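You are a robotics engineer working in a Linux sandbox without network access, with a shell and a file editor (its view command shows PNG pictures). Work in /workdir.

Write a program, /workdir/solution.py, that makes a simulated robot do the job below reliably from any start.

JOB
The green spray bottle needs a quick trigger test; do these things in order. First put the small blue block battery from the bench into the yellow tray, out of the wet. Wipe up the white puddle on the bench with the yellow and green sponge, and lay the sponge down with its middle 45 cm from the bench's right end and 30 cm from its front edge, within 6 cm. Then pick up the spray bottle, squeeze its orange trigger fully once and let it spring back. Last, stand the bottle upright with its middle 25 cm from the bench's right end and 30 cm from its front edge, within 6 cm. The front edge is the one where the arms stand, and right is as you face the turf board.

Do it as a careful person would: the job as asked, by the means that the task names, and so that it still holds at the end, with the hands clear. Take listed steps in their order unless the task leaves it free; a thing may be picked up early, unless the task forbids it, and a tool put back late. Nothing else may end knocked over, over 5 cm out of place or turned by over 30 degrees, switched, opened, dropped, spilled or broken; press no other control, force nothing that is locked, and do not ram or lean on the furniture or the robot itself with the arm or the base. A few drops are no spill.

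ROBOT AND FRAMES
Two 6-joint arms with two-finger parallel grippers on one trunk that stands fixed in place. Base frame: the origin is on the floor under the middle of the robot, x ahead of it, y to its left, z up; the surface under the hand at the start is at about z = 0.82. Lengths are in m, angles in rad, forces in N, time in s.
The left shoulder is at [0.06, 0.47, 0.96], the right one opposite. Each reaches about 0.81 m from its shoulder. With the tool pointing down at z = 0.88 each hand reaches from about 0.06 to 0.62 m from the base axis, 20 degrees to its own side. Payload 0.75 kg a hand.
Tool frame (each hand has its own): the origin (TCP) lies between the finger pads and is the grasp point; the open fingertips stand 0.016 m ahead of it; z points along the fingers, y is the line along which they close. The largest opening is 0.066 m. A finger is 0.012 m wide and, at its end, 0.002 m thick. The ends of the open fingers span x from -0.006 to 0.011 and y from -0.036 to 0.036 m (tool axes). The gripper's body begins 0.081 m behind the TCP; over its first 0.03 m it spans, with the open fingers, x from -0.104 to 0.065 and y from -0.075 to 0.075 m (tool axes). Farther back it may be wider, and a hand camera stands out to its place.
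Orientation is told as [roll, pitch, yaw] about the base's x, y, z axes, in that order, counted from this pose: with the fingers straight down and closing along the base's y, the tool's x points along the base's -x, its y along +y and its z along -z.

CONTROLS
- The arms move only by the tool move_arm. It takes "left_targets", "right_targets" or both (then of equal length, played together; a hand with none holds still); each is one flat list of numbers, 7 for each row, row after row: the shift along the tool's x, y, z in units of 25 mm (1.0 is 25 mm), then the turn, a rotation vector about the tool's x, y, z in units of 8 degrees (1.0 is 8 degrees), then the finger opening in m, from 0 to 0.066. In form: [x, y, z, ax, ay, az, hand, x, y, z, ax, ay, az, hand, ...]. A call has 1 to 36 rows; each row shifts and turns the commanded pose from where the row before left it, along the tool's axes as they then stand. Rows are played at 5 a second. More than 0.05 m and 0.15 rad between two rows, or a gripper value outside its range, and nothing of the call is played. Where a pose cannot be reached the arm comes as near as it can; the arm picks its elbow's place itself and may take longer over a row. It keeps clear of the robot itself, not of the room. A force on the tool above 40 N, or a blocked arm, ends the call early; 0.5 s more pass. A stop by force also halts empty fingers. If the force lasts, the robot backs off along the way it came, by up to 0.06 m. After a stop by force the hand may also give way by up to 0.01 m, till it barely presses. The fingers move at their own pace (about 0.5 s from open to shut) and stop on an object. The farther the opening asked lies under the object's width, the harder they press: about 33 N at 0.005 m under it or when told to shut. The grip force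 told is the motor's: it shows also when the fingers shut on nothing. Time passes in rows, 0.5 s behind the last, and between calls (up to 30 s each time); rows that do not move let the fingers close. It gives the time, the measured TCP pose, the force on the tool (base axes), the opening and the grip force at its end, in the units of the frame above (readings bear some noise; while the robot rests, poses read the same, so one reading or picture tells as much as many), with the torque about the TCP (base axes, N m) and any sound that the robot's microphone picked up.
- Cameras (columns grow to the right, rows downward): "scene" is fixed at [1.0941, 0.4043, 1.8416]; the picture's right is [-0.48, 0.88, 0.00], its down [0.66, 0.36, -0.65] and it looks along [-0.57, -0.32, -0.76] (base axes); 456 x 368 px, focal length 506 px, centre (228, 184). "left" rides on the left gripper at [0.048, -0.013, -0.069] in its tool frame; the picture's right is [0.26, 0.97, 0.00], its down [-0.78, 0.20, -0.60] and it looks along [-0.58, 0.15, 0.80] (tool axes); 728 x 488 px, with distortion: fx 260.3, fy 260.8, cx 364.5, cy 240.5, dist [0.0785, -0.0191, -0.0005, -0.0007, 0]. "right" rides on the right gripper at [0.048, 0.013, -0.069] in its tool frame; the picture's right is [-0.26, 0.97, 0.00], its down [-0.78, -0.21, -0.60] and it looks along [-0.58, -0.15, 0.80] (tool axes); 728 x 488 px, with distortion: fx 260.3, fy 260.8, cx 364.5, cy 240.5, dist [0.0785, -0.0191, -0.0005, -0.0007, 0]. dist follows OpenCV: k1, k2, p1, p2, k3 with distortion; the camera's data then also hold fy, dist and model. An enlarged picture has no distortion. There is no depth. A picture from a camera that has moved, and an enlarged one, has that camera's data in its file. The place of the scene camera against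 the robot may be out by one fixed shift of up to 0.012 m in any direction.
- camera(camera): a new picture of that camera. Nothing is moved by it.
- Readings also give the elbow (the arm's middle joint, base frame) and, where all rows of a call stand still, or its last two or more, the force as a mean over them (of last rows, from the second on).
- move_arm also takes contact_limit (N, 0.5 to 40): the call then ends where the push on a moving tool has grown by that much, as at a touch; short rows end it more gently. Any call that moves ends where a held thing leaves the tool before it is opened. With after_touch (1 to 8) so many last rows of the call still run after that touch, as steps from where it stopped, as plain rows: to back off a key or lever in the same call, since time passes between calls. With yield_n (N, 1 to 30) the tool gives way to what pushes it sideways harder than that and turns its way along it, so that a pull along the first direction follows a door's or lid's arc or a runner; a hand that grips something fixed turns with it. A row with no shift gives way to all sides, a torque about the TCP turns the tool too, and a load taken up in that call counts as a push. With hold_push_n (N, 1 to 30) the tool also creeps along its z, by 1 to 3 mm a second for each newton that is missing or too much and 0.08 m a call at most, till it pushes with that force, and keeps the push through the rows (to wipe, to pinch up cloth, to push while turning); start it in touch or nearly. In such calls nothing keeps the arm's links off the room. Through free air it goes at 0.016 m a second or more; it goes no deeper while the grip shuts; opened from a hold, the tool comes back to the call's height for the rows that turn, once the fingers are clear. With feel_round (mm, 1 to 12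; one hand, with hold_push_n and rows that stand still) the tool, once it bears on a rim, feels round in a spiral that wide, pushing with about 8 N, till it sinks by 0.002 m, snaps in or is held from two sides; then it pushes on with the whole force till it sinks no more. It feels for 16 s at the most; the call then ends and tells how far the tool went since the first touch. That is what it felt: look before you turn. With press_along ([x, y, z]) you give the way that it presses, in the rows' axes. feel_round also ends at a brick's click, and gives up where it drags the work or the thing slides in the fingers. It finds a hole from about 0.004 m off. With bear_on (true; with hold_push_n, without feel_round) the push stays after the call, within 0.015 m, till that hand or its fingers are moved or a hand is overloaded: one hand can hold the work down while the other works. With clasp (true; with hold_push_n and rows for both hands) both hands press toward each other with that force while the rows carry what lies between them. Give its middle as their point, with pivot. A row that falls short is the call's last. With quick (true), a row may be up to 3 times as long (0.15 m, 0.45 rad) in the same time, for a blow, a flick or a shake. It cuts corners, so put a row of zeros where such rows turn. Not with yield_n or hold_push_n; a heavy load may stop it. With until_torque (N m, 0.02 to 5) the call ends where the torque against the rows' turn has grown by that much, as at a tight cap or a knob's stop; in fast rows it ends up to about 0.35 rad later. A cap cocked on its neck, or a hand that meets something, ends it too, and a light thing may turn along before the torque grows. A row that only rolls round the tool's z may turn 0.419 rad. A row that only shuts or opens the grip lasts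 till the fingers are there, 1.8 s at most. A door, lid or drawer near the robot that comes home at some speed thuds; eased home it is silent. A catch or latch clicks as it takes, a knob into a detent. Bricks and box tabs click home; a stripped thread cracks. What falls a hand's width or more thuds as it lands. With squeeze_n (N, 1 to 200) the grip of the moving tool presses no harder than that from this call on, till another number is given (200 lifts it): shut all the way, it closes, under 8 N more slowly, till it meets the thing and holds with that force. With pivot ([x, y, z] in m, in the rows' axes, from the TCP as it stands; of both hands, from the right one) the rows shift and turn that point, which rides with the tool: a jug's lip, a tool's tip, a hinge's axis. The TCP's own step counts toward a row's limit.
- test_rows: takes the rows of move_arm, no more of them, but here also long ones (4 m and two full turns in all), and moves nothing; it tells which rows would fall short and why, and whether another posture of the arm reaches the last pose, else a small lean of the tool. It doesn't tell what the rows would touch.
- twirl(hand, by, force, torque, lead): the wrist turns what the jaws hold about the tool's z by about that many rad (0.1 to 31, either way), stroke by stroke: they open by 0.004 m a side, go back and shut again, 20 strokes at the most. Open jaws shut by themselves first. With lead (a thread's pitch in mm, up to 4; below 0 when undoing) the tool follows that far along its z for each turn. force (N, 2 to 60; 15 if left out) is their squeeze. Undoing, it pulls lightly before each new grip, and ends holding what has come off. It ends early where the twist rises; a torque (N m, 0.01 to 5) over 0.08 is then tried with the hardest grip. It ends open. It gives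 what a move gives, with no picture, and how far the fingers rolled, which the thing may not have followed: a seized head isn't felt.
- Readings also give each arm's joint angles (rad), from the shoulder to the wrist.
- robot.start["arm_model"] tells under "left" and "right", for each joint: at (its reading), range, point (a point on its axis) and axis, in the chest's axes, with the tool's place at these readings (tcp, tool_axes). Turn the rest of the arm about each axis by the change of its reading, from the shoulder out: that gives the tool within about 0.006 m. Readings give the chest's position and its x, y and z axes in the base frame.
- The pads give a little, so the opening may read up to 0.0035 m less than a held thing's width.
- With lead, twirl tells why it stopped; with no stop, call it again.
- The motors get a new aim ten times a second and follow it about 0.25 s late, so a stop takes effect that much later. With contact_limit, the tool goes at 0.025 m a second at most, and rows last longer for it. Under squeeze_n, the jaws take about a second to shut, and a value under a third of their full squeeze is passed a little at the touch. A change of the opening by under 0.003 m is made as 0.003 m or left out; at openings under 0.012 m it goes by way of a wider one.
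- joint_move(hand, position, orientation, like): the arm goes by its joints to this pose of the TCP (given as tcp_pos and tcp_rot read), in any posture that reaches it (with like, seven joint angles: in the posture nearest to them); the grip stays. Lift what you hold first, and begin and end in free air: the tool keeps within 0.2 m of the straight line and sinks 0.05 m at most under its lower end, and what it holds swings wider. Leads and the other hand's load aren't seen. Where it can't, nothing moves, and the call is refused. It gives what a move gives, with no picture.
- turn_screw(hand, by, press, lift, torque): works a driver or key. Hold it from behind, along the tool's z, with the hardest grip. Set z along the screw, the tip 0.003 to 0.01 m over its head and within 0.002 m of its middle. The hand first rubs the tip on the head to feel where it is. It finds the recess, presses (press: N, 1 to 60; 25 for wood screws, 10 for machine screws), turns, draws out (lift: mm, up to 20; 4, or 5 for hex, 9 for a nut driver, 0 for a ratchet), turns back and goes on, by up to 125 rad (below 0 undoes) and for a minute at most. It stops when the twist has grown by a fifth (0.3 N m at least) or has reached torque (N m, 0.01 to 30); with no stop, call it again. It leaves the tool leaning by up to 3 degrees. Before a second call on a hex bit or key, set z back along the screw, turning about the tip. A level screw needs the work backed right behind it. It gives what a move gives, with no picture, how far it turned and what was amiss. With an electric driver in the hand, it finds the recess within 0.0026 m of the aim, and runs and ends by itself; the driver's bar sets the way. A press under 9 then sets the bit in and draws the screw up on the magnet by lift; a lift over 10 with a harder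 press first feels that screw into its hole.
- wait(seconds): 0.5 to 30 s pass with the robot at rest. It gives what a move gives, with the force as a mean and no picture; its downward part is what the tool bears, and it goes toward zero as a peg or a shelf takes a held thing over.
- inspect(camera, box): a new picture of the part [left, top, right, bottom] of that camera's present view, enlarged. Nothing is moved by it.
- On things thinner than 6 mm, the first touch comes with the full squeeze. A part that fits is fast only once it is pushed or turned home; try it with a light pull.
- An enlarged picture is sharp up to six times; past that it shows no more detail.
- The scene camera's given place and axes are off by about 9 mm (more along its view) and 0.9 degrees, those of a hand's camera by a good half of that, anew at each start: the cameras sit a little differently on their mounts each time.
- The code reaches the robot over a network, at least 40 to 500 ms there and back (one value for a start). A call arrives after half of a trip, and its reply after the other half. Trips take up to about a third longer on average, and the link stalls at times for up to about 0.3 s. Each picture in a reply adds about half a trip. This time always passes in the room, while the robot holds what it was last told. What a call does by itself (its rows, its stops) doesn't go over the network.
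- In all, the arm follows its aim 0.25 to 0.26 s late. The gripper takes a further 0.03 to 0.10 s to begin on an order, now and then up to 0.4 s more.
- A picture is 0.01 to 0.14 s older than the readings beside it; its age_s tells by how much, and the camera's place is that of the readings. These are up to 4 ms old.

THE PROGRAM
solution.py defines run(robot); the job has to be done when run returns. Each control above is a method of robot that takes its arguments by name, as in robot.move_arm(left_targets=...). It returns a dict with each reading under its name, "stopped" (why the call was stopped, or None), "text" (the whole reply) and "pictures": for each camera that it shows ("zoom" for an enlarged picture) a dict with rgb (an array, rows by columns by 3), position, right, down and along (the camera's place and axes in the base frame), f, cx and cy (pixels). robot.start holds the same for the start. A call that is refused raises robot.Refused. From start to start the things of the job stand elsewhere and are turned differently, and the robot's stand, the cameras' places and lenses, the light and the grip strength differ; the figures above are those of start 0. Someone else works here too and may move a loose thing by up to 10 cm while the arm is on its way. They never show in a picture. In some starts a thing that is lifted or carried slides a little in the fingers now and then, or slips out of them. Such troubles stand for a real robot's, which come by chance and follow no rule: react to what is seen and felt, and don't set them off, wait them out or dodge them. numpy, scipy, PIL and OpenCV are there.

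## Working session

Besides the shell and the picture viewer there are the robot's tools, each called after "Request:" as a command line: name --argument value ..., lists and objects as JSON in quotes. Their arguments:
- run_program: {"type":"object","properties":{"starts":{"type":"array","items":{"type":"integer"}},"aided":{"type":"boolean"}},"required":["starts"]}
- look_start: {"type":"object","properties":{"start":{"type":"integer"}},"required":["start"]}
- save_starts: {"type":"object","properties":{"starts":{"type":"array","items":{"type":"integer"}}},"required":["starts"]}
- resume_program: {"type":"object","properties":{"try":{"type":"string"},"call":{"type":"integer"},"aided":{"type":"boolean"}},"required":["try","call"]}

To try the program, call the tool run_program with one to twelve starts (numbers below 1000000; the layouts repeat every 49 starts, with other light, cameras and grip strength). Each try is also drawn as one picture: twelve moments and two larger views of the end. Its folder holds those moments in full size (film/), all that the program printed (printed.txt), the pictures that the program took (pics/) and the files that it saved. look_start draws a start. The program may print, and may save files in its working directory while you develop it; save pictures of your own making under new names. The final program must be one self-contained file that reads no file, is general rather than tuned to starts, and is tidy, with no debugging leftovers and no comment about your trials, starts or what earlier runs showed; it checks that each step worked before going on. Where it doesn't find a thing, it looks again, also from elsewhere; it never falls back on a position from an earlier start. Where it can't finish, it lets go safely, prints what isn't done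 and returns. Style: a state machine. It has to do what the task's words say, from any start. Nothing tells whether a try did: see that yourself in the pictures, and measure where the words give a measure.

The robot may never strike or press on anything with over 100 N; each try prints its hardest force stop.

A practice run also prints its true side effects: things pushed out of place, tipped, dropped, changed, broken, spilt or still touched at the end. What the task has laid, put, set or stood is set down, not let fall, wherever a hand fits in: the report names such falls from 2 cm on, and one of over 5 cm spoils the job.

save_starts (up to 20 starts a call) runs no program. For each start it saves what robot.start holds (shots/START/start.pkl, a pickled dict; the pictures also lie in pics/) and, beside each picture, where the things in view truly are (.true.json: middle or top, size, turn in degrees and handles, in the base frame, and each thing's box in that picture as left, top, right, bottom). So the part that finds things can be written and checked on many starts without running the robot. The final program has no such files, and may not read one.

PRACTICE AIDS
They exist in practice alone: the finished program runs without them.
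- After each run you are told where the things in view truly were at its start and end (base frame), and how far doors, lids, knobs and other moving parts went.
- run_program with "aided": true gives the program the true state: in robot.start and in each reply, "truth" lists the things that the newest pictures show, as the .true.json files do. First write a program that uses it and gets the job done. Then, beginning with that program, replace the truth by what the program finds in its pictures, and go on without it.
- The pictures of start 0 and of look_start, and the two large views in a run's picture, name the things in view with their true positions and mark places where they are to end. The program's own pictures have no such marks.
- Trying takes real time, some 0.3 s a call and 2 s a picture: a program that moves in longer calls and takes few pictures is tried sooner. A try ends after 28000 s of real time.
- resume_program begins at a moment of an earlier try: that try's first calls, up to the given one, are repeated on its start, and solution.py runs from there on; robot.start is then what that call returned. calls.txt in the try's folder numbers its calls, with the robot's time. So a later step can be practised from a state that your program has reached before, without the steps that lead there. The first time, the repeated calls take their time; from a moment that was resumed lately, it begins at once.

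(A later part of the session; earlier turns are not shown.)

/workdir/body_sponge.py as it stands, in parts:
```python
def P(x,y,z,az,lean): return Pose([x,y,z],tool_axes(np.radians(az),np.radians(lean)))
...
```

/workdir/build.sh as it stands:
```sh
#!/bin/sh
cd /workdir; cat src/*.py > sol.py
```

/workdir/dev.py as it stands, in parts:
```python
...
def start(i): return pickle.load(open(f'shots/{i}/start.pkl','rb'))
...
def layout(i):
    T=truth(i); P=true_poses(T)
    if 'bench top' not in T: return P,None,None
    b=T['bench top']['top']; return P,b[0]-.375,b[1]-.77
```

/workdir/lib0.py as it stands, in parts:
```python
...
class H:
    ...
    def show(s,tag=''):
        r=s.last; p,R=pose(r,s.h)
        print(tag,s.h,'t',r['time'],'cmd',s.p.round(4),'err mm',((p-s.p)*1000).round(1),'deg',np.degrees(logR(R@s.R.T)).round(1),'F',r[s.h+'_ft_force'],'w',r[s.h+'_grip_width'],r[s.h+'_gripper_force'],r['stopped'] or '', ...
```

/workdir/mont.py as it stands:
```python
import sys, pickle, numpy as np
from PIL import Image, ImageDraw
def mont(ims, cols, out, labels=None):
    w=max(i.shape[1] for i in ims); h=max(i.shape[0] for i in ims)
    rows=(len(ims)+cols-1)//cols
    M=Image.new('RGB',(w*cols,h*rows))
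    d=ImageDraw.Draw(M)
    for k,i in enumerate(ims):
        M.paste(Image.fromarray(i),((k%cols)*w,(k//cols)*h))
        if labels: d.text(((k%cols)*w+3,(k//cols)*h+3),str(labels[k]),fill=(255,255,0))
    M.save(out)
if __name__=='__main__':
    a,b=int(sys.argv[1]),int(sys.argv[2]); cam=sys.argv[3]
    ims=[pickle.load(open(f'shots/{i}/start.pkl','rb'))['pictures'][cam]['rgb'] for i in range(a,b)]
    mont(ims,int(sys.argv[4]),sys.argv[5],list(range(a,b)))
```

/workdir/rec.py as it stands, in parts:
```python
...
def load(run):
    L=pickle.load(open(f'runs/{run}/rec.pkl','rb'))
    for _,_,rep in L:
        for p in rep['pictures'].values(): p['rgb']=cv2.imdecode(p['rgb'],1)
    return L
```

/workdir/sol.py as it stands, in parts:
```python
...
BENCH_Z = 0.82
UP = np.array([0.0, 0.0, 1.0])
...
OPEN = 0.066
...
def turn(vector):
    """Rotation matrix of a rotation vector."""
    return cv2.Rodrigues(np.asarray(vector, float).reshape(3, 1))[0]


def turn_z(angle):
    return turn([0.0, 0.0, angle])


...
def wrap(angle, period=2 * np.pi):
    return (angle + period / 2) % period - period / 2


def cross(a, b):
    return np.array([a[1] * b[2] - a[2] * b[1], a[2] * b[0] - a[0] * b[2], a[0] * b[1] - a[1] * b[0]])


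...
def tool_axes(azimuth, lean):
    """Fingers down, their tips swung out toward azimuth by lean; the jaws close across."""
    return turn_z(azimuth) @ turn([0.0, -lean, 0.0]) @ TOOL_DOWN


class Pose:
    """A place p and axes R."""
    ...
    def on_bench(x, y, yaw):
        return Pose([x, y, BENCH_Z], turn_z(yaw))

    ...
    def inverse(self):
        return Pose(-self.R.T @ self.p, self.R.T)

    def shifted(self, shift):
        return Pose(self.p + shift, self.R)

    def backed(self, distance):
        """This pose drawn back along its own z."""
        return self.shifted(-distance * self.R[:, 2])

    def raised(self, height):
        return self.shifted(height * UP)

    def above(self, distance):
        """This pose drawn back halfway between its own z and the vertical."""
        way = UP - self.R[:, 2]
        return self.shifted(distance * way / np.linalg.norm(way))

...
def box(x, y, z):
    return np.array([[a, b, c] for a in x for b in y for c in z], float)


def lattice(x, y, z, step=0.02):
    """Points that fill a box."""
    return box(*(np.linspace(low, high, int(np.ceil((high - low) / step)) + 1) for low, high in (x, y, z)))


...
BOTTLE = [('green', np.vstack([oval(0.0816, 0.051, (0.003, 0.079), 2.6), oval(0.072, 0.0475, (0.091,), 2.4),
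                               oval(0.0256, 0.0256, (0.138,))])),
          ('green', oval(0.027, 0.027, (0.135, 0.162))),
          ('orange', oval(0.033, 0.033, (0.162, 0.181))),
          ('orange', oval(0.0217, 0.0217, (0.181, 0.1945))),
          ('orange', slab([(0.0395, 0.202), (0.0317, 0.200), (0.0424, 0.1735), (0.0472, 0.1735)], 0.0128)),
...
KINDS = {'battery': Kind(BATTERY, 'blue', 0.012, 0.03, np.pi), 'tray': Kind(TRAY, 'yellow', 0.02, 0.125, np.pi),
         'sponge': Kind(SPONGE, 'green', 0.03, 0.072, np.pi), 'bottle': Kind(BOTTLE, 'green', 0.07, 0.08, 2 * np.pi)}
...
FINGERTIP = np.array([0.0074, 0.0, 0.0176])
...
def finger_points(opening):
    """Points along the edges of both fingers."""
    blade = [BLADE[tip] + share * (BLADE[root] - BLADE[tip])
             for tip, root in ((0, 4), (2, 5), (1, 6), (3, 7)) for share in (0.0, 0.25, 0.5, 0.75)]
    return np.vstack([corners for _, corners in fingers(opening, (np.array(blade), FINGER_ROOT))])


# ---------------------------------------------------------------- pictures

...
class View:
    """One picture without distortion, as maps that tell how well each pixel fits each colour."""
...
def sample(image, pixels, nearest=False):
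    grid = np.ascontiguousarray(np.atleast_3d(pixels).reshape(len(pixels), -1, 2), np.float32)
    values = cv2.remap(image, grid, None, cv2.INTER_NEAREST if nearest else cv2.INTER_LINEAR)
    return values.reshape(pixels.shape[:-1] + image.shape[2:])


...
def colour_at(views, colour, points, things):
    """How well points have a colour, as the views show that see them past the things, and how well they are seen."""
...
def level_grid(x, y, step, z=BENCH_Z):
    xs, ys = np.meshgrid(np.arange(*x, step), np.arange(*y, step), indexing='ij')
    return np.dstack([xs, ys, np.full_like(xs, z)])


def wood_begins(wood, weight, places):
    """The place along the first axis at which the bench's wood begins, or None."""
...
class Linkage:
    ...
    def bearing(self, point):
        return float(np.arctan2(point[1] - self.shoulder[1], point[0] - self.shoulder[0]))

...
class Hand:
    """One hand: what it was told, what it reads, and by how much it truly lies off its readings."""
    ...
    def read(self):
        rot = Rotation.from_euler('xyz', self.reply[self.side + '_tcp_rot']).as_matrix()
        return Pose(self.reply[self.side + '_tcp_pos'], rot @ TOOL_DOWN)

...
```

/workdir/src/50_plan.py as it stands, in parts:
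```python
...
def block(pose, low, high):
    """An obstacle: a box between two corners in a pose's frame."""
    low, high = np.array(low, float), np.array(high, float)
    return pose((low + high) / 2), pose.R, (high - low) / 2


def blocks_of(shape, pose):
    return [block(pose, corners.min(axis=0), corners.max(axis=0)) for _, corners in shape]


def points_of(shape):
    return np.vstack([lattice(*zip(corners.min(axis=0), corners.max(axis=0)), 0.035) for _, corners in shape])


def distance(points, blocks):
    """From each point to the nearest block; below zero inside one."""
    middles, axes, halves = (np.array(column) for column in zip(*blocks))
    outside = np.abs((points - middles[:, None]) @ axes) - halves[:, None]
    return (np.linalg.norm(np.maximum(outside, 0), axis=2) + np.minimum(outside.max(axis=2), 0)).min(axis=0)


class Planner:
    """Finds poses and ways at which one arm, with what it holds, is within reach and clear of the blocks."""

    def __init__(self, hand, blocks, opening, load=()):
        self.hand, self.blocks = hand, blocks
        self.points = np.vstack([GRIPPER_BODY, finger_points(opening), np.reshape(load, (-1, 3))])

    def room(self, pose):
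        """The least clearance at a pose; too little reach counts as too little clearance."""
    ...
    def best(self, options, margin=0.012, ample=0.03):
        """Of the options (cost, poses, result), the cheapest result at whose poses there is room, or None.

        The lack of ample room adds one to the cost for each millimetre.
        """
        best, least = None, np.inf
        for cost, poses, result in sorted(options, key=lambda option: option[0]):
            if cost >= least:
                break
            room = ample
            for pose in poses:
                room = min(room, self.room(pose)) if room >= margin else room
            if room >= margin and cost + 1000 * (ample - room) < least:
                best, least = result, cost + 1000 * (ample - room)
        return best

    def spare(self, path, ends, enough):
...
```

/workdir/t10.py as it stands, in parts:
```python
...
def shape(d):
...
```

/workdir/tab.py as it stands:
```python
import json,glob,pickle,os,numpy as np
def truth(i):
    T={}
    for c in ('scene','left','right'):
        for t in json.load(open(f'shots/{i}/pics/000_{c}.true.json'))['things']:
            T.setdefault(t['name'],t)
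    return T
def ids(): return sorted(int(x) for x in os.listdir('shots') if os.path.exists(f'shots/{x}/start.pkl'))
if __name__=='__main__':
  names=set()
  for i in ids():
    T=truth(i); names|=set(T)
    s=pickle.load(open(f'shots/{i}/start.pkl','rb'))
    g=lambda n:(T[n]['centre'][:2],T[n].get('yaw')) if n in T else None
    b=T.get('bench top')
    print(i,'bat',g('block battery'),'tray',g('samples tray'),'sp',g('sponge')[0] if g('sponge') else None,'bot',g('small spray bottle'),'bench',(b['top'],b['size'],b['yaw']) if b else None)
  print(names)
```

View /workdir/v/a.png

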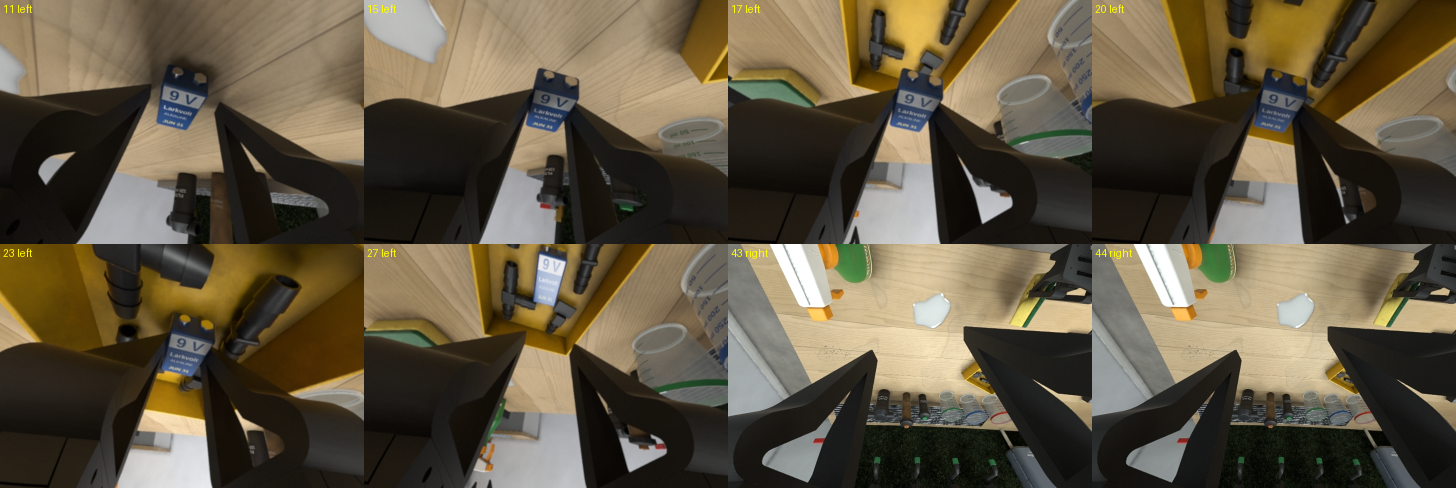

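```bash
cd /workdir && cat > src/55_bench.py <<'EOF'


# ---------------------------------------------------------------- the bench

WORLD = Pose(np.zeros(3), np.eye(3))
# Where the middles have to end: so far from the bench's front edge and so far from its right end.
GOALS = {'sponge': (0.30, 0.45), 'bottle': (0.30, 0.25)}
TRAY_FLOOR = 0.003
TRAY_WALLS = [('yellow', box(x, y, (0.0, 0.04))) for side in (1, -1)
              for x, y in (((0.072 * side, 0.075 * side), (-0.06, 0.06)), ((-0.075, 0.075), (0.057 * side, 0.06 * side)))]
TRAY_GRID = level_grid((-0.074, 0.075), (-0.06, 0.061), 0.002, 0.011)


def patches(mask, least):
    """The masks of the connected patches with at least so many cells, the largest first."""
    _, labels, stats, _ = cv2.connectedComponentsWithStats(mask.astype(np.uint8))
    areas = stats[1:, cv2.CC_STAT_AREA]
    return [labels == k + 1 for k in np.argsort(-areas) if areas[k] >= least]


class Bench:
    """What has been seen of the bench: its edges, the things on it, the puddle and the room in the tray."""

    def __init__(self):
        self.things = {}
        self.front = self.right = self.wet = self.tray_room = None

    def goal(self, name):
        return np.array([self.front, self.right]) + GOALS[name]

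    def off_goal(self, name):
        return float(np.linalg.norm(self.things[name].p[:2] - self.goal(name)))

    def blocks(self, without=()):
        """The obstacles; beyond the strip where the job's things lie, the bench counts as crowded."""
        found = [block(WORLD, (0.74, -1, 0), (1.5, 1, 2))]
        if self.front is None or 'tray' not in self.things:
            found.append(block(WORLD, (0.15, -1, 0), (1.5, 1, BENCH_Z + 0.17)))
        else:
            back = max(self.front + 0.4, self.things.get('battery', WORLD).p[0] + 0.055)
            left = self.things['tray'].p[1]
            found = [block(WORLD, (self.front + 0.55, -1, 0), (1.5, 1, 2)),
                     block(WORLD, (back, -1, 0), (1.5, 1, BENCH_Z + 0.135)),
                     block(WORLD, (self.front, left + 0.24, 0), (1.5, 1, BENCH_Z + 0.17))]
        if 'bottle' not in self.things and 'bottle' not in without:
            found.append(block(WORLD, (0.15, -0.6, 0), (1.5, 0.08, BENCH_Z + 0.228)))
        for name, pose in self.things.items():
            if name not in without:
                found += blocks_of(TRAY_WALLS if name == 'tray' else KINDS[name].shape, pose)
        return found

    def find_edges(self, views):
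        if self.front is None:
            grid = level_grid((0.08, 0.45), (-0.3, 0.4), 0.004)
            self.front = wood_begins(*colour_at(views, 'wood', grid, self.things), grid[:, 0, 0])
        if self.front is not None and self.right is None:
            grid = level_grid((self.front + 0.02, self.front + 0.35), (-0.7, -0.15), 0.004).swapaxes(0, 1)
            self.right = wood_begins(*colour_at(views, 'wood', grid, self.things), grid[:, 0, 1])

    def find_puddle(self, views):
        """The points of the largest white patch on the bench, or None."""
        grid = level_grid((self.front + 0.01, self.front + 0.38), (self.right + 0.02, self.right + 0.8), 0.004)
        white, weight = colour_at(views, 'white', grid, self.things)
        found = patches((white > 0.5) & (weight > 0.1), 60)
        return grid[found[0]] if found else None

    def still_wet(self, views):
        """The white points round where the puddle was, and the share of that area which the views show."""
        grid = level_grid(*zip(self.wet.min(axis=0)[:2] - 0.03, self.wet.max(axis=0)[:2] + 0.03), 0.003)
        white, weight = colour_at(views, 'white', grid, self.things)
        wet = sum(patches((white > 0.5) & (weight > 0.1), 4), np.zeros(white.shape, bool))
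        return grid[wet], float(np.mean(weight[8:-8, 8:-8] > 0.1))

    def map_tray(self, views):
        """Notes for each point of the tray's floor how far off the nearest fitting lies."""
        dark, weight = colour_at(views, 'dark', self.things['tray'](TRAY_GRID), {})
        yellow, _ = colour_at(views, 'yellow', self.things['tray'](TRAY_GRID), {})
        taken = (yellow < 0.5) | (weight < 0.05)
        self.tray_room = 0.002 * cv2.distanceTransform((~taken).astype(np.uint8), cv2.DIST_L2, 5)

    def room_in_tray(self, points):
        """The room at points that are given in the tray's frame."""
        cells = (points[..., 1::-1] - TRAY_GRID[0, 0, 1::-1]) / 0.002
        return sample(self.tray_room, cells)

    def battery_in_tray(self, views):
        points = self.things['tray'](TRAY_GRID[2:-2, 2:-2]) + 0.009 * UP
        blue, white = (colour_at(views, colour, points, {})[0] for colour in ('blue', 'white'))
        return bool(patches(blue + white > 0.5, 100))
EOF
cat > src/57_grasps.py <<'EOF'


# ---------------------------------------------------------------- grasps
# A grip is the tool's pose in the frame of the thing that it holds.

def battery_grips():
    """(cost, grip, width) of the ways to pinch the battery with the fingertips just above the bench."""
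    for quarter, skew, lean in product(range(4), (0, 8, -8, 16, -16), range(0, 50, 5)):
        axes = tool_axes(np.radians(90 * quarter + skew), np.radians(lean))
        place = -axes @ [0.0025, 0.0, 0.011]
        place[2] = 0.004 - (axes @ FINGERTIP)[2]
        cost = 25 * (quarter % 2) + 1.2 * abs(skew) + 0.2 * abs(lean - 15) + 0.8 * max(0, lean - 25)
        yield cost, Pose(place, axes), (0.026, 0.046)[quarter % 2]


def sponge_entry(azimuth, lean, side):
    """The tool's poses on the way round the sponge, which is as wide as the open jaws.

    Rolled a little, the hand sets one finger against the sponge's side and then swings the other down.
    """
    axes = tool_axes(azimuth, lean)
    across = side * axes[:, 1]

    def entry(roll, out, height):
        rolled = turn(cross(across, UP) * np.radians(roll)) @ axes
        tip = height * UP - across * (OPEN / 2 + out)
        return Pose(tip - rolled @ (FINGERTIP - [0, side * OPEN / 2, 0]), rolled)

    return [entry(8, 0.004, height) for height in (0.11, 0.06, 0.038, 0.027)] + [
        entry(8, -0.003, 0.027), entry(7, -0.005, 0.015), entry(0, -0.005, 0.01)]


def bottle_grips():
    """(cost, grip) of the ways to hold the bottle by the sides of its head, clear of the trigger."""
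    for azimuth, lean in product((0, 180), range(-30, 50, 10)):
        grip = Pose([0.0, 0.0, 0.207], tool_axes(np.radians(azimuth), np.radians(lean))).backed(0.008)
        yield 0.1 * azimuth + 0.3 * abs(lean - 30 * np.cos(np.radians(azimuth))), grip


# The other hand comes in from the side: one finger before the trigger's tip, one behind the neck.
PINCH = Pose([0.016, 0.0, 0.1605], tool_axes(-np.pi / 2, np.pi / 2)).backed(0.004)
SQUEEZE_LIFT = 0.06


def load_of(name, grip):
    """Points of a held thing in the tool's frame."""
    return grip.inverse()(points_of(KINDS[name].shape))


def resting(name, pose, level):
    """A pose raised or lowered till the thing's lowest corner is at a level."""
    return pose.raised(level - min(pose(corners)[:, 2].min() for _, corners in KINDS[name].shape))


def strain(hand, pose):
    """The cost of a wrist that is turned away from the line of the arm."""
    return 4 * wrap(np.arctan2(-pose.R[0, 1], pose.R[1, 1]) - hand.linkage.bearing(pose.p)) ** 2


def spots_near(point, reach, step):
    """(cost, x, y) of the spots round a point; each millimetre off it costs one."""
    offsets = np.arange(-reach, reach + step / 2, step)
    return [(1000 * np.hypot(x, y), point[0] + x, point[1] + y)
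            for x, y in product(offsets, offsets) if np.hypot(x, y) < reach + 0.001]


def plan_battery(bench, hand):
    """(grip, width) for picking the battery up, or None."""
    battery, best = bench.things['battery'], []
    for width in (0.026, 0.046):
        planner = Planner(hand, bench.blocks(['battery']), min(OPEN, width + 0.024))
        best.append(planner.best(((cost + strain(hand, battery * grip), [battery * grip, (battery * grip).above(0.08)],
                                   (grip, width)) for cost, grip, own in battery_grips() if own == width), 0.01))
    return min(filter(None, best), key=lambda choice: choice.cost, default=None)


def plan_tray(bench, hand, grip, width):
    """The tool's pose, in the tray's frame, at which the battery lies among the fittings and the jaws can open."""
    tray, options = bench.things['tray'], []
    tips = grip(finger_points(width + 0.01))
    footprint = np.vstack([lattice((-0.024, 0.024), (-0.013, 0.013), (0, 0), 0.007), tips[tips[:, 2] < 0.022]])
    spots = level_grid((-0.036, 0.037), (-0.027, 0.028), 0.003, 0.0).reshape(-1, 3)
    lean = np.arccos(-grip.R[2, 2])
    for yaw in np.radians(np.arange(0, 360, 15)):
        room = bench.room_in_tray(spots[:, None] + footprint @ turn_z(yaw).T)
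        costs = (5000 * np.maximum(0.007 - room.min(axis=1), 0) + 300 * np.mean(room < 0.002, axis=1)
                 + 200 * np.linalg.norm(spots, axis=1))
        for k, tilt in product(np.argsort(costs)[:40:4], np.radians([0, 10, 20, 30])):
            if tilt < lean + 0.1:
                battery = Pose(spots[k], turn_z(yaw) @ turn(tilt * grip.R[:, 1]))
                pose = resting('battery', battery.shifted(battery.R @ UP * -0.008), TRAY_FLOOR) * grip
                options.append((costs[k] + 40 * tilt + 80 * tilt ** 2 + strain(hand, tray * pose),
                                [tray * pose, (tray * pose).raised(0.08)], pose))
    planner = Planner(hand, bench.blocks(['battery']), width + 0.01, load_of('battery', grip))
    return planner.best(options, 0.007, 0.018)


def plan_placing(bench, hand, name, grip, spots, turn_cost=lambda yaw: 0.0):
    """The pose in which a held thing is best set down on dry bench at one of the spots, or None."""
    options = []
    for (cost, x, y), yaw in product(spots, np.radians(np.arange(-180, 180, 15))):
        thing = Pose.on_bench(x, y, yaw)
        tool = thing * grip
        if x > bench.front + 0.06 and y > bench.right + 0.06:
            options.append((cost + strain(hand, tool) + turn_cost(yaw), [tool, tool.raised(0.04), tool.above(0.07)], thing))
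    blocks = bench.blocks([name])
    if bench.wet is not None and len(bench.wet):
        blocks.append(block(WORLD, bench.wet.min(axis=0), bench.wet.max(axis=0)))
    return Planner(hand, blocks, OPEN, load_of(name, grip)).best(options)


def plan_strokes(bench, hand, grip):
    """The sponge's poses along strokes that come in from dry bench and pass over all that is wet, or None."""
    options = []
    for yaw, margin in product(np.radians(np.arange(-180, 180, 10)), (0.02, 0.012, 0.005, -0.002)):
        frame = Pose(bench.wet.mean(axis=0), turn_z(yaw))
        wet = frame.inverse()(bench.wet)[:, :2]
        hull = cv2.convexHull(wet.astype(np.float32))[:, 0]
        inset = np.array([0.045, 0.03]) - margin
        angles = np.radians(np.arange(0, 360, 45))
        loop = []
        for way in np.column_stack([np.cos(angles), np.sin(angles)]):
            corner = inset * np.sign(np.round(way, 3)) * (0.85 if abs(way[0] * way[1]) > 0.1 else 1.0)
            loop.append(way * max(0.004, (hull @ way).max() - corner @ way))
        for first in range(0, 8, 2):
            lead_in = loop[first] + 0.055 * loop[first] / np.linalg.norm(loop[first])
            path = [lead_in] + list(np.roll(loop, 4 - first, axis=0)) + [loop[first - 4], loop[first]]
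            poses = [frame * Pose([*point, 0.0], np.eye(3)) for point in path]
            overhang = max(0.0, bench.front + 0.045 - poses[0].p[0])
            options.append((1500 * (0.02 - margin) + 1000 * overhang + 5 * (first % 4 == 0) + strain(hand, frame * grip),
                            [pose * grip for pose in poses[:9] + [poses[0].raised(0.05)]], poses))
    return Planner(hand, bench.blocks(['sponge']), 0.046, load_of('sponge', grip)).best(options, 0.004, 0.025)


def plan_sponge(bench, hand):
    """The entry for picking the sponge up with a grip that also serves to wipe and to lay it down, or None."""
    sponge, best = bench.things['sponge'], []
    planner = Planner(hand, bench.blocks(['sponge']), OPEN)
    for lean in np.radians([30, 25, 35, 20, 40, 15]):
        entries = [sponge_entry(azimuth, lean, side) for azimuth in (0, np.pi) for side in (1, -1)]
        pick = planner.best(((strain(hand, sponge * entry[0]), [sponge * pose for pose in entry], entry)
                             for entry in entries), 0.008)
        lay = pick and plan_placing(bench._replace(wet=None), hand, 'sponge', pick.result[-1],
                                    spots_near(bench.goal('sponge'), 0.03, 0.015))
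        wipe = lay and (plan_strokes(bench, hand, pick.result[-1]) if len(bench.wet) else lay)
        if wipe:
            best.append(Choice(pick.cost + lay.cost + wipe.cost + 60 * abs(lean - np.radians(27)), pick.result))
    return min(best, key=lambda choice: choice.cost, default=None)


def plan_squeeze(bench, holder, pincher, grip):
    """The pose in which the lifted bottle is held out to the other hand, its nozzle toward the turf, or None."""
    options = []
    reach = Planner(pincher, bench.blocks(['bottle']), OPEN)
    for (cost, x, y), yaw in product(spots_near((0.37, -0.12), 0.06, 0.03), np.radians([20, 10, 30, 0])):
        bottle = Pose.on_bench(x, y, yaw).raised(SQUEEZE_LIFT)
        if min(reach.room((bottle * PINCH).backed(back)) for back in (0.0, 0.14)) > 0.025:
            cost = 0.2 * cost + 30 * abs(yaw - np.radians(20)) + 1000 * max(0.0, bench.front + 0.09 - x)
            options.append((cost, [bottle * grip, bottle.raised(0.025 - SQUEEZE_LIFT) * grip], bottle))
    return Planner(holder, bench.blocks(['bottle']), 0.024, load_of('bottle', grip)).best(options)


def plan_bottle(bench, hand, serves):
    """The best grip for picking the bottle up, of those for which serves(grip) finds a choice, or None."""
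    bottle, best = bench.things['bottle'], []
    planner = Planner(hand, bench.blocks(['bottle']), OPEN)
    for cost, grip in bottle_grips():
        tool = bottle * grip
        pick = planner.best([(cost + strain(hand, tool), [tool, tool.raised(0.03), tool.backed(0.07)], grip)])
        later = pick and serves(grip)
        if later:
            best.append(Choice(pick.cost + later.cost, grip))
    return min(best, key=lambda choice: choice.cost, default=None)
EOF
python3 - <<'EOF'
import re
s=open('/workdir/src/50_plan.py').read()
s=s.replace('''class Planner:''','''Choice = namedtuple('Choice', 'cost result')


class Planner:''')
s=s.replace('''        """Of the options (cost, poses, result), the cheapest result at whose poses there is room, or None.
''','''        """Of the options (cost, poses, result), the cheapest Choice at whose poses there is room, or None.
''')
s=s.replace('''                best, least = result, cost + 1000 * (ample - room)
        return best
''','''                least = cost + 1000 * (ample - room)
                best = Choice(least, result)
        return best
''')
open('/workdir/src/50_plan.py','w').write(s)
s=open('/workdir/src/57_grasps.py').read()
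s=s.replace('''        lay = pick and plan_placing(bench._replace(wet=None), hand, 'sponge', pick.result[-1],
                                    spots_near(bench.goal('sponge'), 0.03, 0.015))
''','''        lay = pick and plan_goal(bench, hand, 'sponge', pick.result[-1])
''')
s=s.replace('''def plan_placing(bench, hand, name, grip, spots, turn_cost=lambda yaw: 0.0):
    """The pose in which a held thing is best set down on dry bench at one of the spots, or None."""''','''def plan_placing(bench, hand, name, grip, spots, turn_cost=lambda yaw: 0.0):
    """The pose in which a held thing is best set down at one of the spots, or None; the battery stays dry."""''')
s=s.replace('''    if bench.wet is not None and len(bench.wet):
''','''    if name == 'battery' and len(bench.wet):
''')
s=s.replace('''def plan_strokes(''','''def plan_goal(bench, hand, name, grip):
    return plan_placing(bench, hand, name, grip, spots_near(bench.goal(name), 0.03, 0.015))


def plan_strokes(''')
open('/workdir/src/57_grasps.py','w').write(s)
EOF
./build.sh
cat > t15.py <<'EOF'
# puddles and edges from the start pictures
from dev import *
out={}
for i in ids():
    if i>48 and i!=79: continue
    s=start(i); P,f,r=layout(i)
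    b=Bench(); b.things=P
    v=View(s['pictures']['scene'])
    b.front,b.right=f,r
    if f is None:
        b.find_edges([v])
    if b.right is None: print(i,'no edges',b.front); b.front,b.right=b.front or .19,-.45
    grid=level_grid((b.front+.01,b.front+.3),(b.right+.15,b.right+.55),.004)
    w,wt=colour_at([v],'white',grid,P)
    p=patches((w>.5)&(wt>.01),60)
    if not p: print(i,'none'); continue
    wet=grid[p[0]]; c=wet.mean(0)
    d=distance(wet+[0,0,.02],blocks_of(BOTTLE,P['bottle'])).min()
    print(i,np.round([b.front,b.right],3),len(wet),np.round(c[:2]-[b.front,b.right],3),np.round(np.ptp(wet,axis=0)[:2],3),'gap to bottle',round(d,3),'from left',round(np.hypot(c[0]-.06,c[1]-.47),3))
    out[i]=(b.front,b.right,wet)
pickle.dump(out,open('puddles.pkl','wb'))
EOF
python3 t15.py
```

```text
0 [ 0.24 -0.4 ] 414 [0.107 0.397] [0.088 0.096] gap to bottle 0.022 from left 0.553
1 [ 0.24 -0.4 ] 429 [0.161 0.377] [0.084 0.096] gap to bottle 0.146 from left 0.6
2 [ 0.24 -0.4 ] 390 [0.117 0.44 ] [0.08  0.092] gap to bottle 0.16 from left 0.522
3 [ 0.24 -0.3 ] 417 [0.141 0.394] [0.084 0.092] gap to bottle 0.17 from left 0.495
4 [ 0.24 -0.45] 402 [0.133 0.401] [0.084 0.092] gap to bottle 0.105 from left 0.606
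5 [ 0.19 -0.4 ] 414 [0.141 0.389] [0.084 0.092] gap to bottle 0.058 from left 0.552
6 [ 0.24 -0.4 ] 446 [0.106 0.365] [0.092 0.1  ] gap to bottle 0.009 from left 0.58
7 [ 0.29 -0.4 ] 423 [0.152 0.393] [0.084 0.096] gap to bottle 0.093 from left 0.612
8 [ 0.19 -0.4 ] 412 [0.135 0.358] [0.088 0.092] gap to bottle 0.14 from left 0.577
9 [ 0.24 -0.35] 403 [0.122 0.39 ] [0.088 0.092] gap to bottle 0.064 from left 0.526
10 [ 0.24 -0.4 ] 369 [0.154 0.427] [0.08  0.088] gap to bottle 0.219 from left 0.555
11 [ 0.24 -0.4 ] 397 [0.153 0.387] [0.084 0.092] gap to bottle 0.046 from left 0.587
12 [ 0.19 -0.35] 442 [0.159 0.405] [0.092 0.1  ] gap to bottle 0.055 from left 0.505
13 [ 0.24 -0.5 ] 417 [0.124 0.379] [0.088 0.096] gap to bottle 0.011 from left 0.665
14 [ 0.24 -0.5 ] 394 [0.14  0.417] [0.084 0.092] gap to bottle 0.096 from left 0.639
15 [ 0.24 -0.4 ] 401 [0.129 0.403] [0.084 0.092] gap to bottle 0.122 from left 0.56
16 [ 0.24 -0.4 ] 406 [0.132 0.409] [0.084 0.092] gap to bottle 0.138 from left 0.557
17 [ 0.222 -0.45 ] 438 [0.143 0.403] [0.088 0.096] gap to bottle 0.162 from left 0.6
18 [ 0.194 -0.434] 418 [0.14  0.413] [0.088 0.096] gap to bottle 0.057 from left 0.562
19 [ 0.24 -0.4 ] 433 [0.135 0.427] [0.088 0.096] gap to bottle 0.128 from left 0.543
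20 [ 0.24 -0.5 ] 412 [0.135 0.389] [0.088 0.092] gap to bottle 0.087 from left 0.66
21 [ 0.29 -0.35] 5004 [0.187 0.352] [0.28  0.396] gap to bottle 0.01 from left 0.626
22 [ 0.24 -0.45] 420 [0.141 0.383] [0.084 0.096] gap to bottle 0.142 from left 0.625
23 [ 0.24 -0.35] 448 [0.123 0.394] [0.088 0.1  ] gap to bottle 0.032 from left 0.523
24 [ 0.226 -0.462] 419 [0.141 0.403] [0.084 0.096] gap to bottle 0.184 from left 0.612
25 [ 0.19 -0.4 ] 410 [0.133 0.369] [0.084 0.096] gap to bottle 0.028 from left 0.566
26 [ 0.24 -0.35] 399 [0.134 0.423] [0.084 0.092] gap to bottle 0.226 from left 0.506
27 [ 0.24 -0.4 ] 407 [0.143 0.407] [0.088 0.092] gap to bottle 0.147 from left 0.565
28 [ 0.19 -0.4 ] 426 [0.155 0.411] [0.092 0.112] gap to bottle 0.061 from left 0.54
29 [ 0.24 -0.4 ] 408 [0.147 0.411] [0.092 0.092] gap to bottle 0.028 from left 0.563
31 [ 0.24 -0.45] 426 [0.131 0.397] [0.088 0.096] gap to bottle 0.077 from left 0.609
32 [ 0.24 -0.4 ] 453 [0.134 0.418] [0.092 0.1  ] gap to bottle 0.157 from left 0.55
33 [ 0.24 -0.45] 391 [0.139 0.405] [0.08  0.092] gap to bottle 0.115 from left 0.606
34 [ 0.29 -0.35] 408 [0.146 0.378] [0.084 0.092] gap to bottle 0.022 from left 0.58
35 [ 0.29 -0.45] 425 [0.127 0.407] [0.088 0.096] gap to bottle 0.077 from left 0.625
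36 [ 0.174 -0.414] 419 [0.142 0.407] [0.088 0.096] gap to bottle 0.174 from left 0.542
37 [ 0.24 -0.5 ] 430 [0.151 0.392] [0.088 0.096] gap to bottle 0.122 from left 0.666
38 [ 0.24 -0.4 ] 424 [0.145 0.406] [0.088 0.092] gap to bottle 0.192 from left 0.567
39 [ 0.29 -0.4 ] 421 [0.151 0.42 ] [0.088 0.096] gap to bottle 0.078 from left 0.59
40 no edges None
40 [ 0.19 -0.45] 623 [0.147 0.512] [0.168 0.08 ] gap to bottle 0.082 from left 0.493
41 [ 0.29 -0.4 ] 400 [0.155 0.396] [0.088 0.096] gap to bottle 0.04 from left 0.611
42 none
43 [ 0.24 -0.4 ] 420 [0.137 0.393] [0.084 0.096] gap to bottle 0.162 from left 0.573
44 [ 0.19 -0.4 ] 430 [0.113 0.377] [0.084 0.096] gap to bottle 0.13 from left 0.55
45 [ 0.24 -0.4 ] 306 [0.151 0.398] [0.088 0.088] gap to bottle 0.012 from left 0.577
46 [ 0.24 -0.35] 415 [0.148 0.379] [0.088 0.096] gap to bottle 0.011 from left 0.549
47 [ 0.29 -0.4 ] 409 [0.15  0.399] [0.084 0.092] gap to bottle 0.142 from left 0.605
48 [ 0.24 -0.35] 424 [0.131 0.402] [0.088 0.092] gap to bottle 0.057 from left 0.521
79 [ 0.24 -0.45] 408 [0.144 0.402] [0.088 0.092] gap to bottle 0.136 from left 0.611
```

```bash
cd /workdir && cat > t16.py <<'EOF'
from dev import *
from multiprocessing import Pool
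PUD=pickle.load(open('puddles.pkl','rb'))
class Fake:
    def __init__(s,i): s.start=start(i)
def azl(g): return f"az{np.degrees(np.arctan2(-g.R[0,1],g.R[1,1])):.0f} ln{np.degrees(np.arccos(-g.R[2,2])):.0f}"
def setup(i):
    P,f,r=layout(i); b=Bench(); b.things=P
    if f is None: f,r={17:(.24,-.45),18:(.19,-.45),24:(.24,-.45),36:(.19,-.4),40:(.24,-.35)}[i]
    b.front,b.right=f,r
    w=PUD[0][2]-PUD[0][2].mean(0)+[f+.14,r+.40,BENCH_Z]
    b.wet=w
    R=Fake(i); return b,Hand(R,'left'),Hand(R,'right')
def tray_room(b,i):
    T=truth(i); g=b.things['tray'](TRAY_GRID); bl=[]
    for n,t in T.items():
        if n.startswith('barbed'):
            s=np.array(t['size'])/2; bl.append(block(Pose(t['centre'],turn_z(np.radians(t['yaw']))),-s*[1,.7,1],s*[1,.7,1]))
    taken=distance(g.reshape(-1,3),bl).reshape(g.shape[:2])<0 if bl else np.zeros(g.shape[:2],bool)
    b.tray_room=.002*cv2.distanceTransform((~taken).astype('u1'),cv2.DIST_L2,5)
def one(i):
    b,L,R=setup(i); tray_room(b,i); o=[f'{i:2d}']; t0=time.process_time(); ts=[]
    def lap():
        nonlocal t0; ts.append(time.process_time()-t0); t0=time.process_time()
    c=plan_battery(b,L); lap()
    if c:
        g,w=c.result; o.append(f'bat {c.cost:.0f} {azl(g)}')
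        t=plan_tray(b,L,g,w); o.append('tray NONE' if not t else f'tray {t.cost:.0f} {azl(t.result)}')
    else:
        c=plan_battery(b,R); o.append('bat NONE' if not c else f'bat RIGHT {c.cost:.0f} {azl(c.result[0])}')
    lap(); del b.things['battery']
    c=plan_sponge(b,L); lap()
    if c:
        g=c.result[-1]; w=plan_strokes(b,L,g); l=plan_goal(b,L,'sponge',g)
        o.append(f'| sp {c.cost:.0f} {azl(g)} wipe {w.cost:.0f} lay {l.cost:.0f}')
    else: o.append('| sp NONE')
    lap(); b.things['sponge']=Pose.on_bench(*b.goal('sponge'),-.7)
    def serves(g):
        s=plan_squeeze(b,R,L,g); l=s and plan_goal(b,R,'bottle',g); return l and Choice(s.cost+l.cost,None)
    c=plan_bottle(b,R,serves); lap()
    if c: o.append(f'| bot {c.cost:.0f} {azl(c.result)}')
    else: o.append('| bot NONE')
    return ' '.join(o)+' '+str(np.round(ts,1).tolist())
if __name__=='__main__':
    print(os.cpu_count())
    with Pool(min(8,os.cpu_count())) as p:
        for l in p.imap(one,[i for i in ids() if i<49 or i==79]): print(l,flush=True)
EOF
export OMP_NUM_THREADS=1 OPENBLAS_NUM_THREADS=1; time python3 t16.py
```

```text
2
 0 bat 18 az-0 ln40 tray 91 az180 ln30 | sp 31 az180 ln30 wipe 19 lay 0 | bot 5 az-0 ln30 [0.0, 0.1, 2.1, 0.3, 0.5]
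 1 bat NONE | sp 9 az180 ln25 wipe 0 lay 0 | bot 64 az180 ln20 [0.1, 0.0, 0.7, 0.1, 0.5]
 2 bat 22 az-0 ln30 tray 68 az-0 ln30 | sp 3 az180 ln25 wipe 0 lay 0 | bot 39 az-0 ln20 [0.0, 0.1, 0.7, 0.1, 0.8]
 3 bat 42 az90 ln40 tray 71 az-90 ln30 | sp 2 az180 ln25 wipe 0 lay 0 | bot 5 az-0 ln40 [0.0, 0.1, 0.7, 0.1, 0.6]
 4 bat 0 az180 ln15 tray 149 az-60 ln5 | sp 6 az180 ln30 wipe 0 lay 0 | bot 2 az-0 ln30 [0.0, 0.3, 0.6, 0.1, 1.0]
 5 bat 28 az-8 ln40 tray 86 az-83 ln30 | sp 9 az-0 ln25 wipe 0 lay 0 | bot 20 az-0 ln20 [0.0, 0.1, 0.8, 0.1, 0.9]
 6 bat 17 az-0 ln40 tray 81 az180 ln30 | sp 11 az180 ln30 wipe 3 lay 0 | bot 66 az180 ln20 [0.0, 0.1, 1.6, 0.2, 0.5]
 7 bat 30 az180 ln45 tray 90 az30 ln35 | sp 4 az180 ln30 wipe 0 lay 0 | bot NONE [0.0, 0.1, 0.6, 0.1, 0.6]
 8 bat 11 az180 ln5 tray 63 az180 ln5 | sp 3 az180 ln25 wipe 0 lay 0 | bot 6 az-0 ln30 [0.0, 0.0, 0.7, 0.1, 1.0]
 9 bat 4 az-0 ln15 tray 76 az90 ln15 | sp 9 az180 ln25 wipe 0 lay 0 | bot NONE [0.0, 0.1, 0.7, 0.1, 0.5]
10 bat 70 az98 ln40 tray 69 az-82 ln30 | sp 2 az180 ln25 wipe 0 lay 0 | bot 65 az180 ln20 [0.0, 0.1, 0.4, 0.1, 0.6]
11 bat 46 az16 ln30 tray 17 az46 ln30 | sp 19 az180 ln30 wipe 16 lay 0 | bot 64 az180 ln20 [0.0, 0.1, 1.6, 0.2, 0.5]
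12 bat 62 az-106 ln35 tray 71 az89 ln35 | sp 21 az180 ln30 wipe 9 lay 0 | bot 3 az-0 ln30 [0.0, 0.1, 1.5, 0.2, 0.7]
13 bat NONE | sp 32 az180 ln40 wipe 17 lay 0 | bot 11 az-0 ln30 [0.0, 0.0, 0.8, 0.2, 1.1]
14 bat NONE | sp 15 az-0 ln40 wipe 0 lay 0 | bot 22 az-0 ln30 [0.0, 0.0, 0.4, 0.1, 1.1]
15 bat 6 az180 ln25 tray 53 az15 ln25 | sp 5 az-0 ln25 wipe 0 lay 0 | bot 10 az-0 ln30 [0.0, 0.2, 0.7, 0.1, 0.9]
16 bat 9 az180 ln10 tray NONE | sp 7 az180 ln25 wipe 0 lay 0 | bot 4 az-0 ln30 [0.0, 0.2, 0.7, 0.1, 0.8]
17 bat 66 az-98 ln45 tray 70 az97 ln35 | sp 6 az180 ln30 wipe 0 lay 0 | bot 53 az180 ln20 [0.0, 0.1, 0.6, 0.1, 0.8]
18 bat 29 az-8 ln40 tray 78 az172 ln40 | sp 25 az-0 ln25 wipe 20 lay 0 | bot 0 az-0 ln30 [0.0, 0.1, 1.6, 0.3, 0.8]
19 bat 18 az-0 ln40 tray 81 az180 ln30 | sp 11 az-0 ln25 wipe 0 lay 0 | bot 8 az-0 ln30 [0.0, 0.1, 0.7, 0.1, 0.9]
20 bat 83 az74 ln45 tray 20 az-1 ln35 | sp 34 az-0 ln40 wipe 0 lay 0 | bot 25 az-0 ln30 [0.0, 0.2, 0.4, 0.1, 1.1]
21 bat 10 az180 ln30 tray 76 az-90 ln30 | sp 2 az180 ln25 wipe 0 lay 0 | bot 13 az-0 ln40 [0.0, 0.1, 0.8, 0.1, 0.4]
22 bat 1 az-0 ln20 tray 65 az-0 ln20 | sp 6 az-0 ln30 wipe 0 lay 0 | bot 31 az-0 ln20 [0.0, 0.0, 0.6, 0.1, 0.9]
23 bat 16 az-0 ln35 tray 73 az180 ln35 | sp 13 az180 ln35 wipe 4 lay 0 | bot NONE [0.0, 0.1, 1.2, 0.1, 0.5]
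24 bat 30 az180 ln45 tray 84 az45 ln35 | sp 5 az180 ln30 wipe 0 lay 0 | bot 6 az-0 ln30 [0.0, 0.1, 0.7, 0.1, 1.1]
25 bat 67 az-106 ln30 tray 32 az89 ln30 | sp 6 az180 ln25 wipe 0 lay 4 | bot 7 az-0 ln30 [0.0, 0.1, 0.4, 0.1, 1.1]
26 bat 17 az180 ln35 tray 9 az90 ln35 | sp 6 az180 ln25 wipe 0 lay 4 | bot NONE [0.0, 0.1, 0.7, 0.1, 0.4]
27 bat NONE | sp 8 az-0 ln25 wipe 0 lay 1 | bot 16 az-0 ln30 [0.0, 0.0, 0.7, 0.1, 0.8]
28 bat 16 az-0 ln25 tray 19 az-135 ln25 | sp 3 az180 ln25 wipe 0 lay 0 | bot 53 az180 ln20 [0.0, 0.1, 1.0, 0.1, 0.9]
29 bat 66 az-98 ln35 tray 13 az82 ln35 | sp 26 az180 ln25 wipe 19 lay 0 | bot 65 az180 ln20 [0.0, 0.1, 2.2, 0.3, 0.4]
31 bat 51 az16 ln40 tray 84 az16 ln30 | sp 11 az180 ln30 wipe 0 lay 0 | bot 25 az-0 ln20 [0.0, 0.1, 0.7, 0.1, 1.0]
32 bat 42 az-90 ln40 tray 79 az105 ln30 | sp 7 az180 ln25 wipe 0 lay 0 | bot 65 az180 ln20 [0.0, 0.1, 0.7, 0.1, 0.5]
33 bat 2 az180 ln25 tray 77 az90 ln25 | sp 4 az180 ln30 wipe 0 lay 0 | bot 0 az-0 ln30 [0.0, 0.1, 0.6, 0.1, 0.5]
34 bat 54 az82 ln40 tray 72 az-98 ln30 | sp 20 az180 ln30 wipe 4 lay 0 | bot NONE [0.0, 0.1, 1.5, 0.2, 0.0]
35 bat NONE | sp 32 az180 ln35 wipe 0 lay 15 | bot 9 az-0 ln30 [0.0, 0.0, 0.3, 0.1, 0.5]
36 bat 32 az-90 ln30 tray 29 az-90 ln30 | sp 6 az180 ln25 wipe 0 lay 0 | bot 10 az-0 ln30 [0.0, 0.1, 0.7, 0.1, 1.0]
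37 bat NONE | sp 21 az180 ln40 wipe 0 lay 0 | bot 0 az-0 ln30 [0.0, 0.0, 0.4, 0.1, 0.9]
38 bat 12 az-0 ln35 tray 6 az-0 ln35 | sp 3 az180 ln25 wipe 0 lay 0 | bot 64 az180 ln20 [0.0, 0.1, 0.7, 0.1, 0.6]
39 bat 41 az-8 ln45 tray 91 az37 ln35 | sp 17 az180 ln25 wipe 0 lay 15 | bot NONE [0.0, 0.1, 0.2, 0.1, 0.4]
40 bat 46 az-90 ln35 tray 6 az-90 ln35 | sp 10 az180 ln25 wipe 0 lay 0 | bot 8 az-0 ln30 [0.0, 0.1, 0.8, 0.1, 0.9]
41 bat 18 az-0 ln40 tray 15 az90 ln40 | sp 14 az180 ln35 wipe 4 lay 0 | bot 10 az-0 ln30 [0.0, 0.1, 1.2, 0.2, 0.5]
42 bat 53 az-98 ln40 tray 76 az-98 ln30 | sp 29 az180 ln25 wipe 10 lay 8 | bot 35 az-0 ln10 [0.0, 0.1, 1.7, 0.3, 0.8]
43 bat 8 az-0 ln30 tray 73 az90 ln30 | sp 8 az180 ln25 wipe 0 lay 0 | bot 15 az-0 ln30 [0.0, 0.1, 0.7, 0.1, 0.9]
44 bat 42 az-16 ln40 tray 91 az-91 ln30 | sp 13 az180 ln25 wipe 0 lay 0 | bot 16 az-0 ln30 [0.0, 0.1, 0.7, 0.1, 1.1]
45 bat 12 az180 ln20 tray 1 az-120 ln20 | sp 22 az180 ln25 wipe 18 lay 0 | bot 64 az180 ln20 [0.0, 0.0, 2.1, 0.3, 0.2]
46 bat 17 az180 ln40 tray 79 az45 ln30 | sp 18 az180 ln25 wipe 15 lay 0 | bot NONE [0.0, 0.1, 2.0, 0.3, 0.4]
47 bat NONE | sp 5 az180 ln30 wipe 0 lay 0 | bot 17 az-0 ln40 [0.0, 0.0, 0.5, 0.1, 0.1]
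48 bat 42 az-90 ln35 tray 54 az90 ln35 | sp 6 az180 ln25 wipe 3 lay 0 | bot NONE [0.0, 0.1, 0.9, 0.2, 0.3]
79 bat 1 az180 ln15 tray 63 az-0 ln15 | sp 5 az180 ln30 wipe 0 lay 0 | bot 0 az-0 ln30 [0.0, 0.0, 0.6, 0.1, 0.5]
real	0m48.017s
user	1m33.840s
sys	0m0.654s
```

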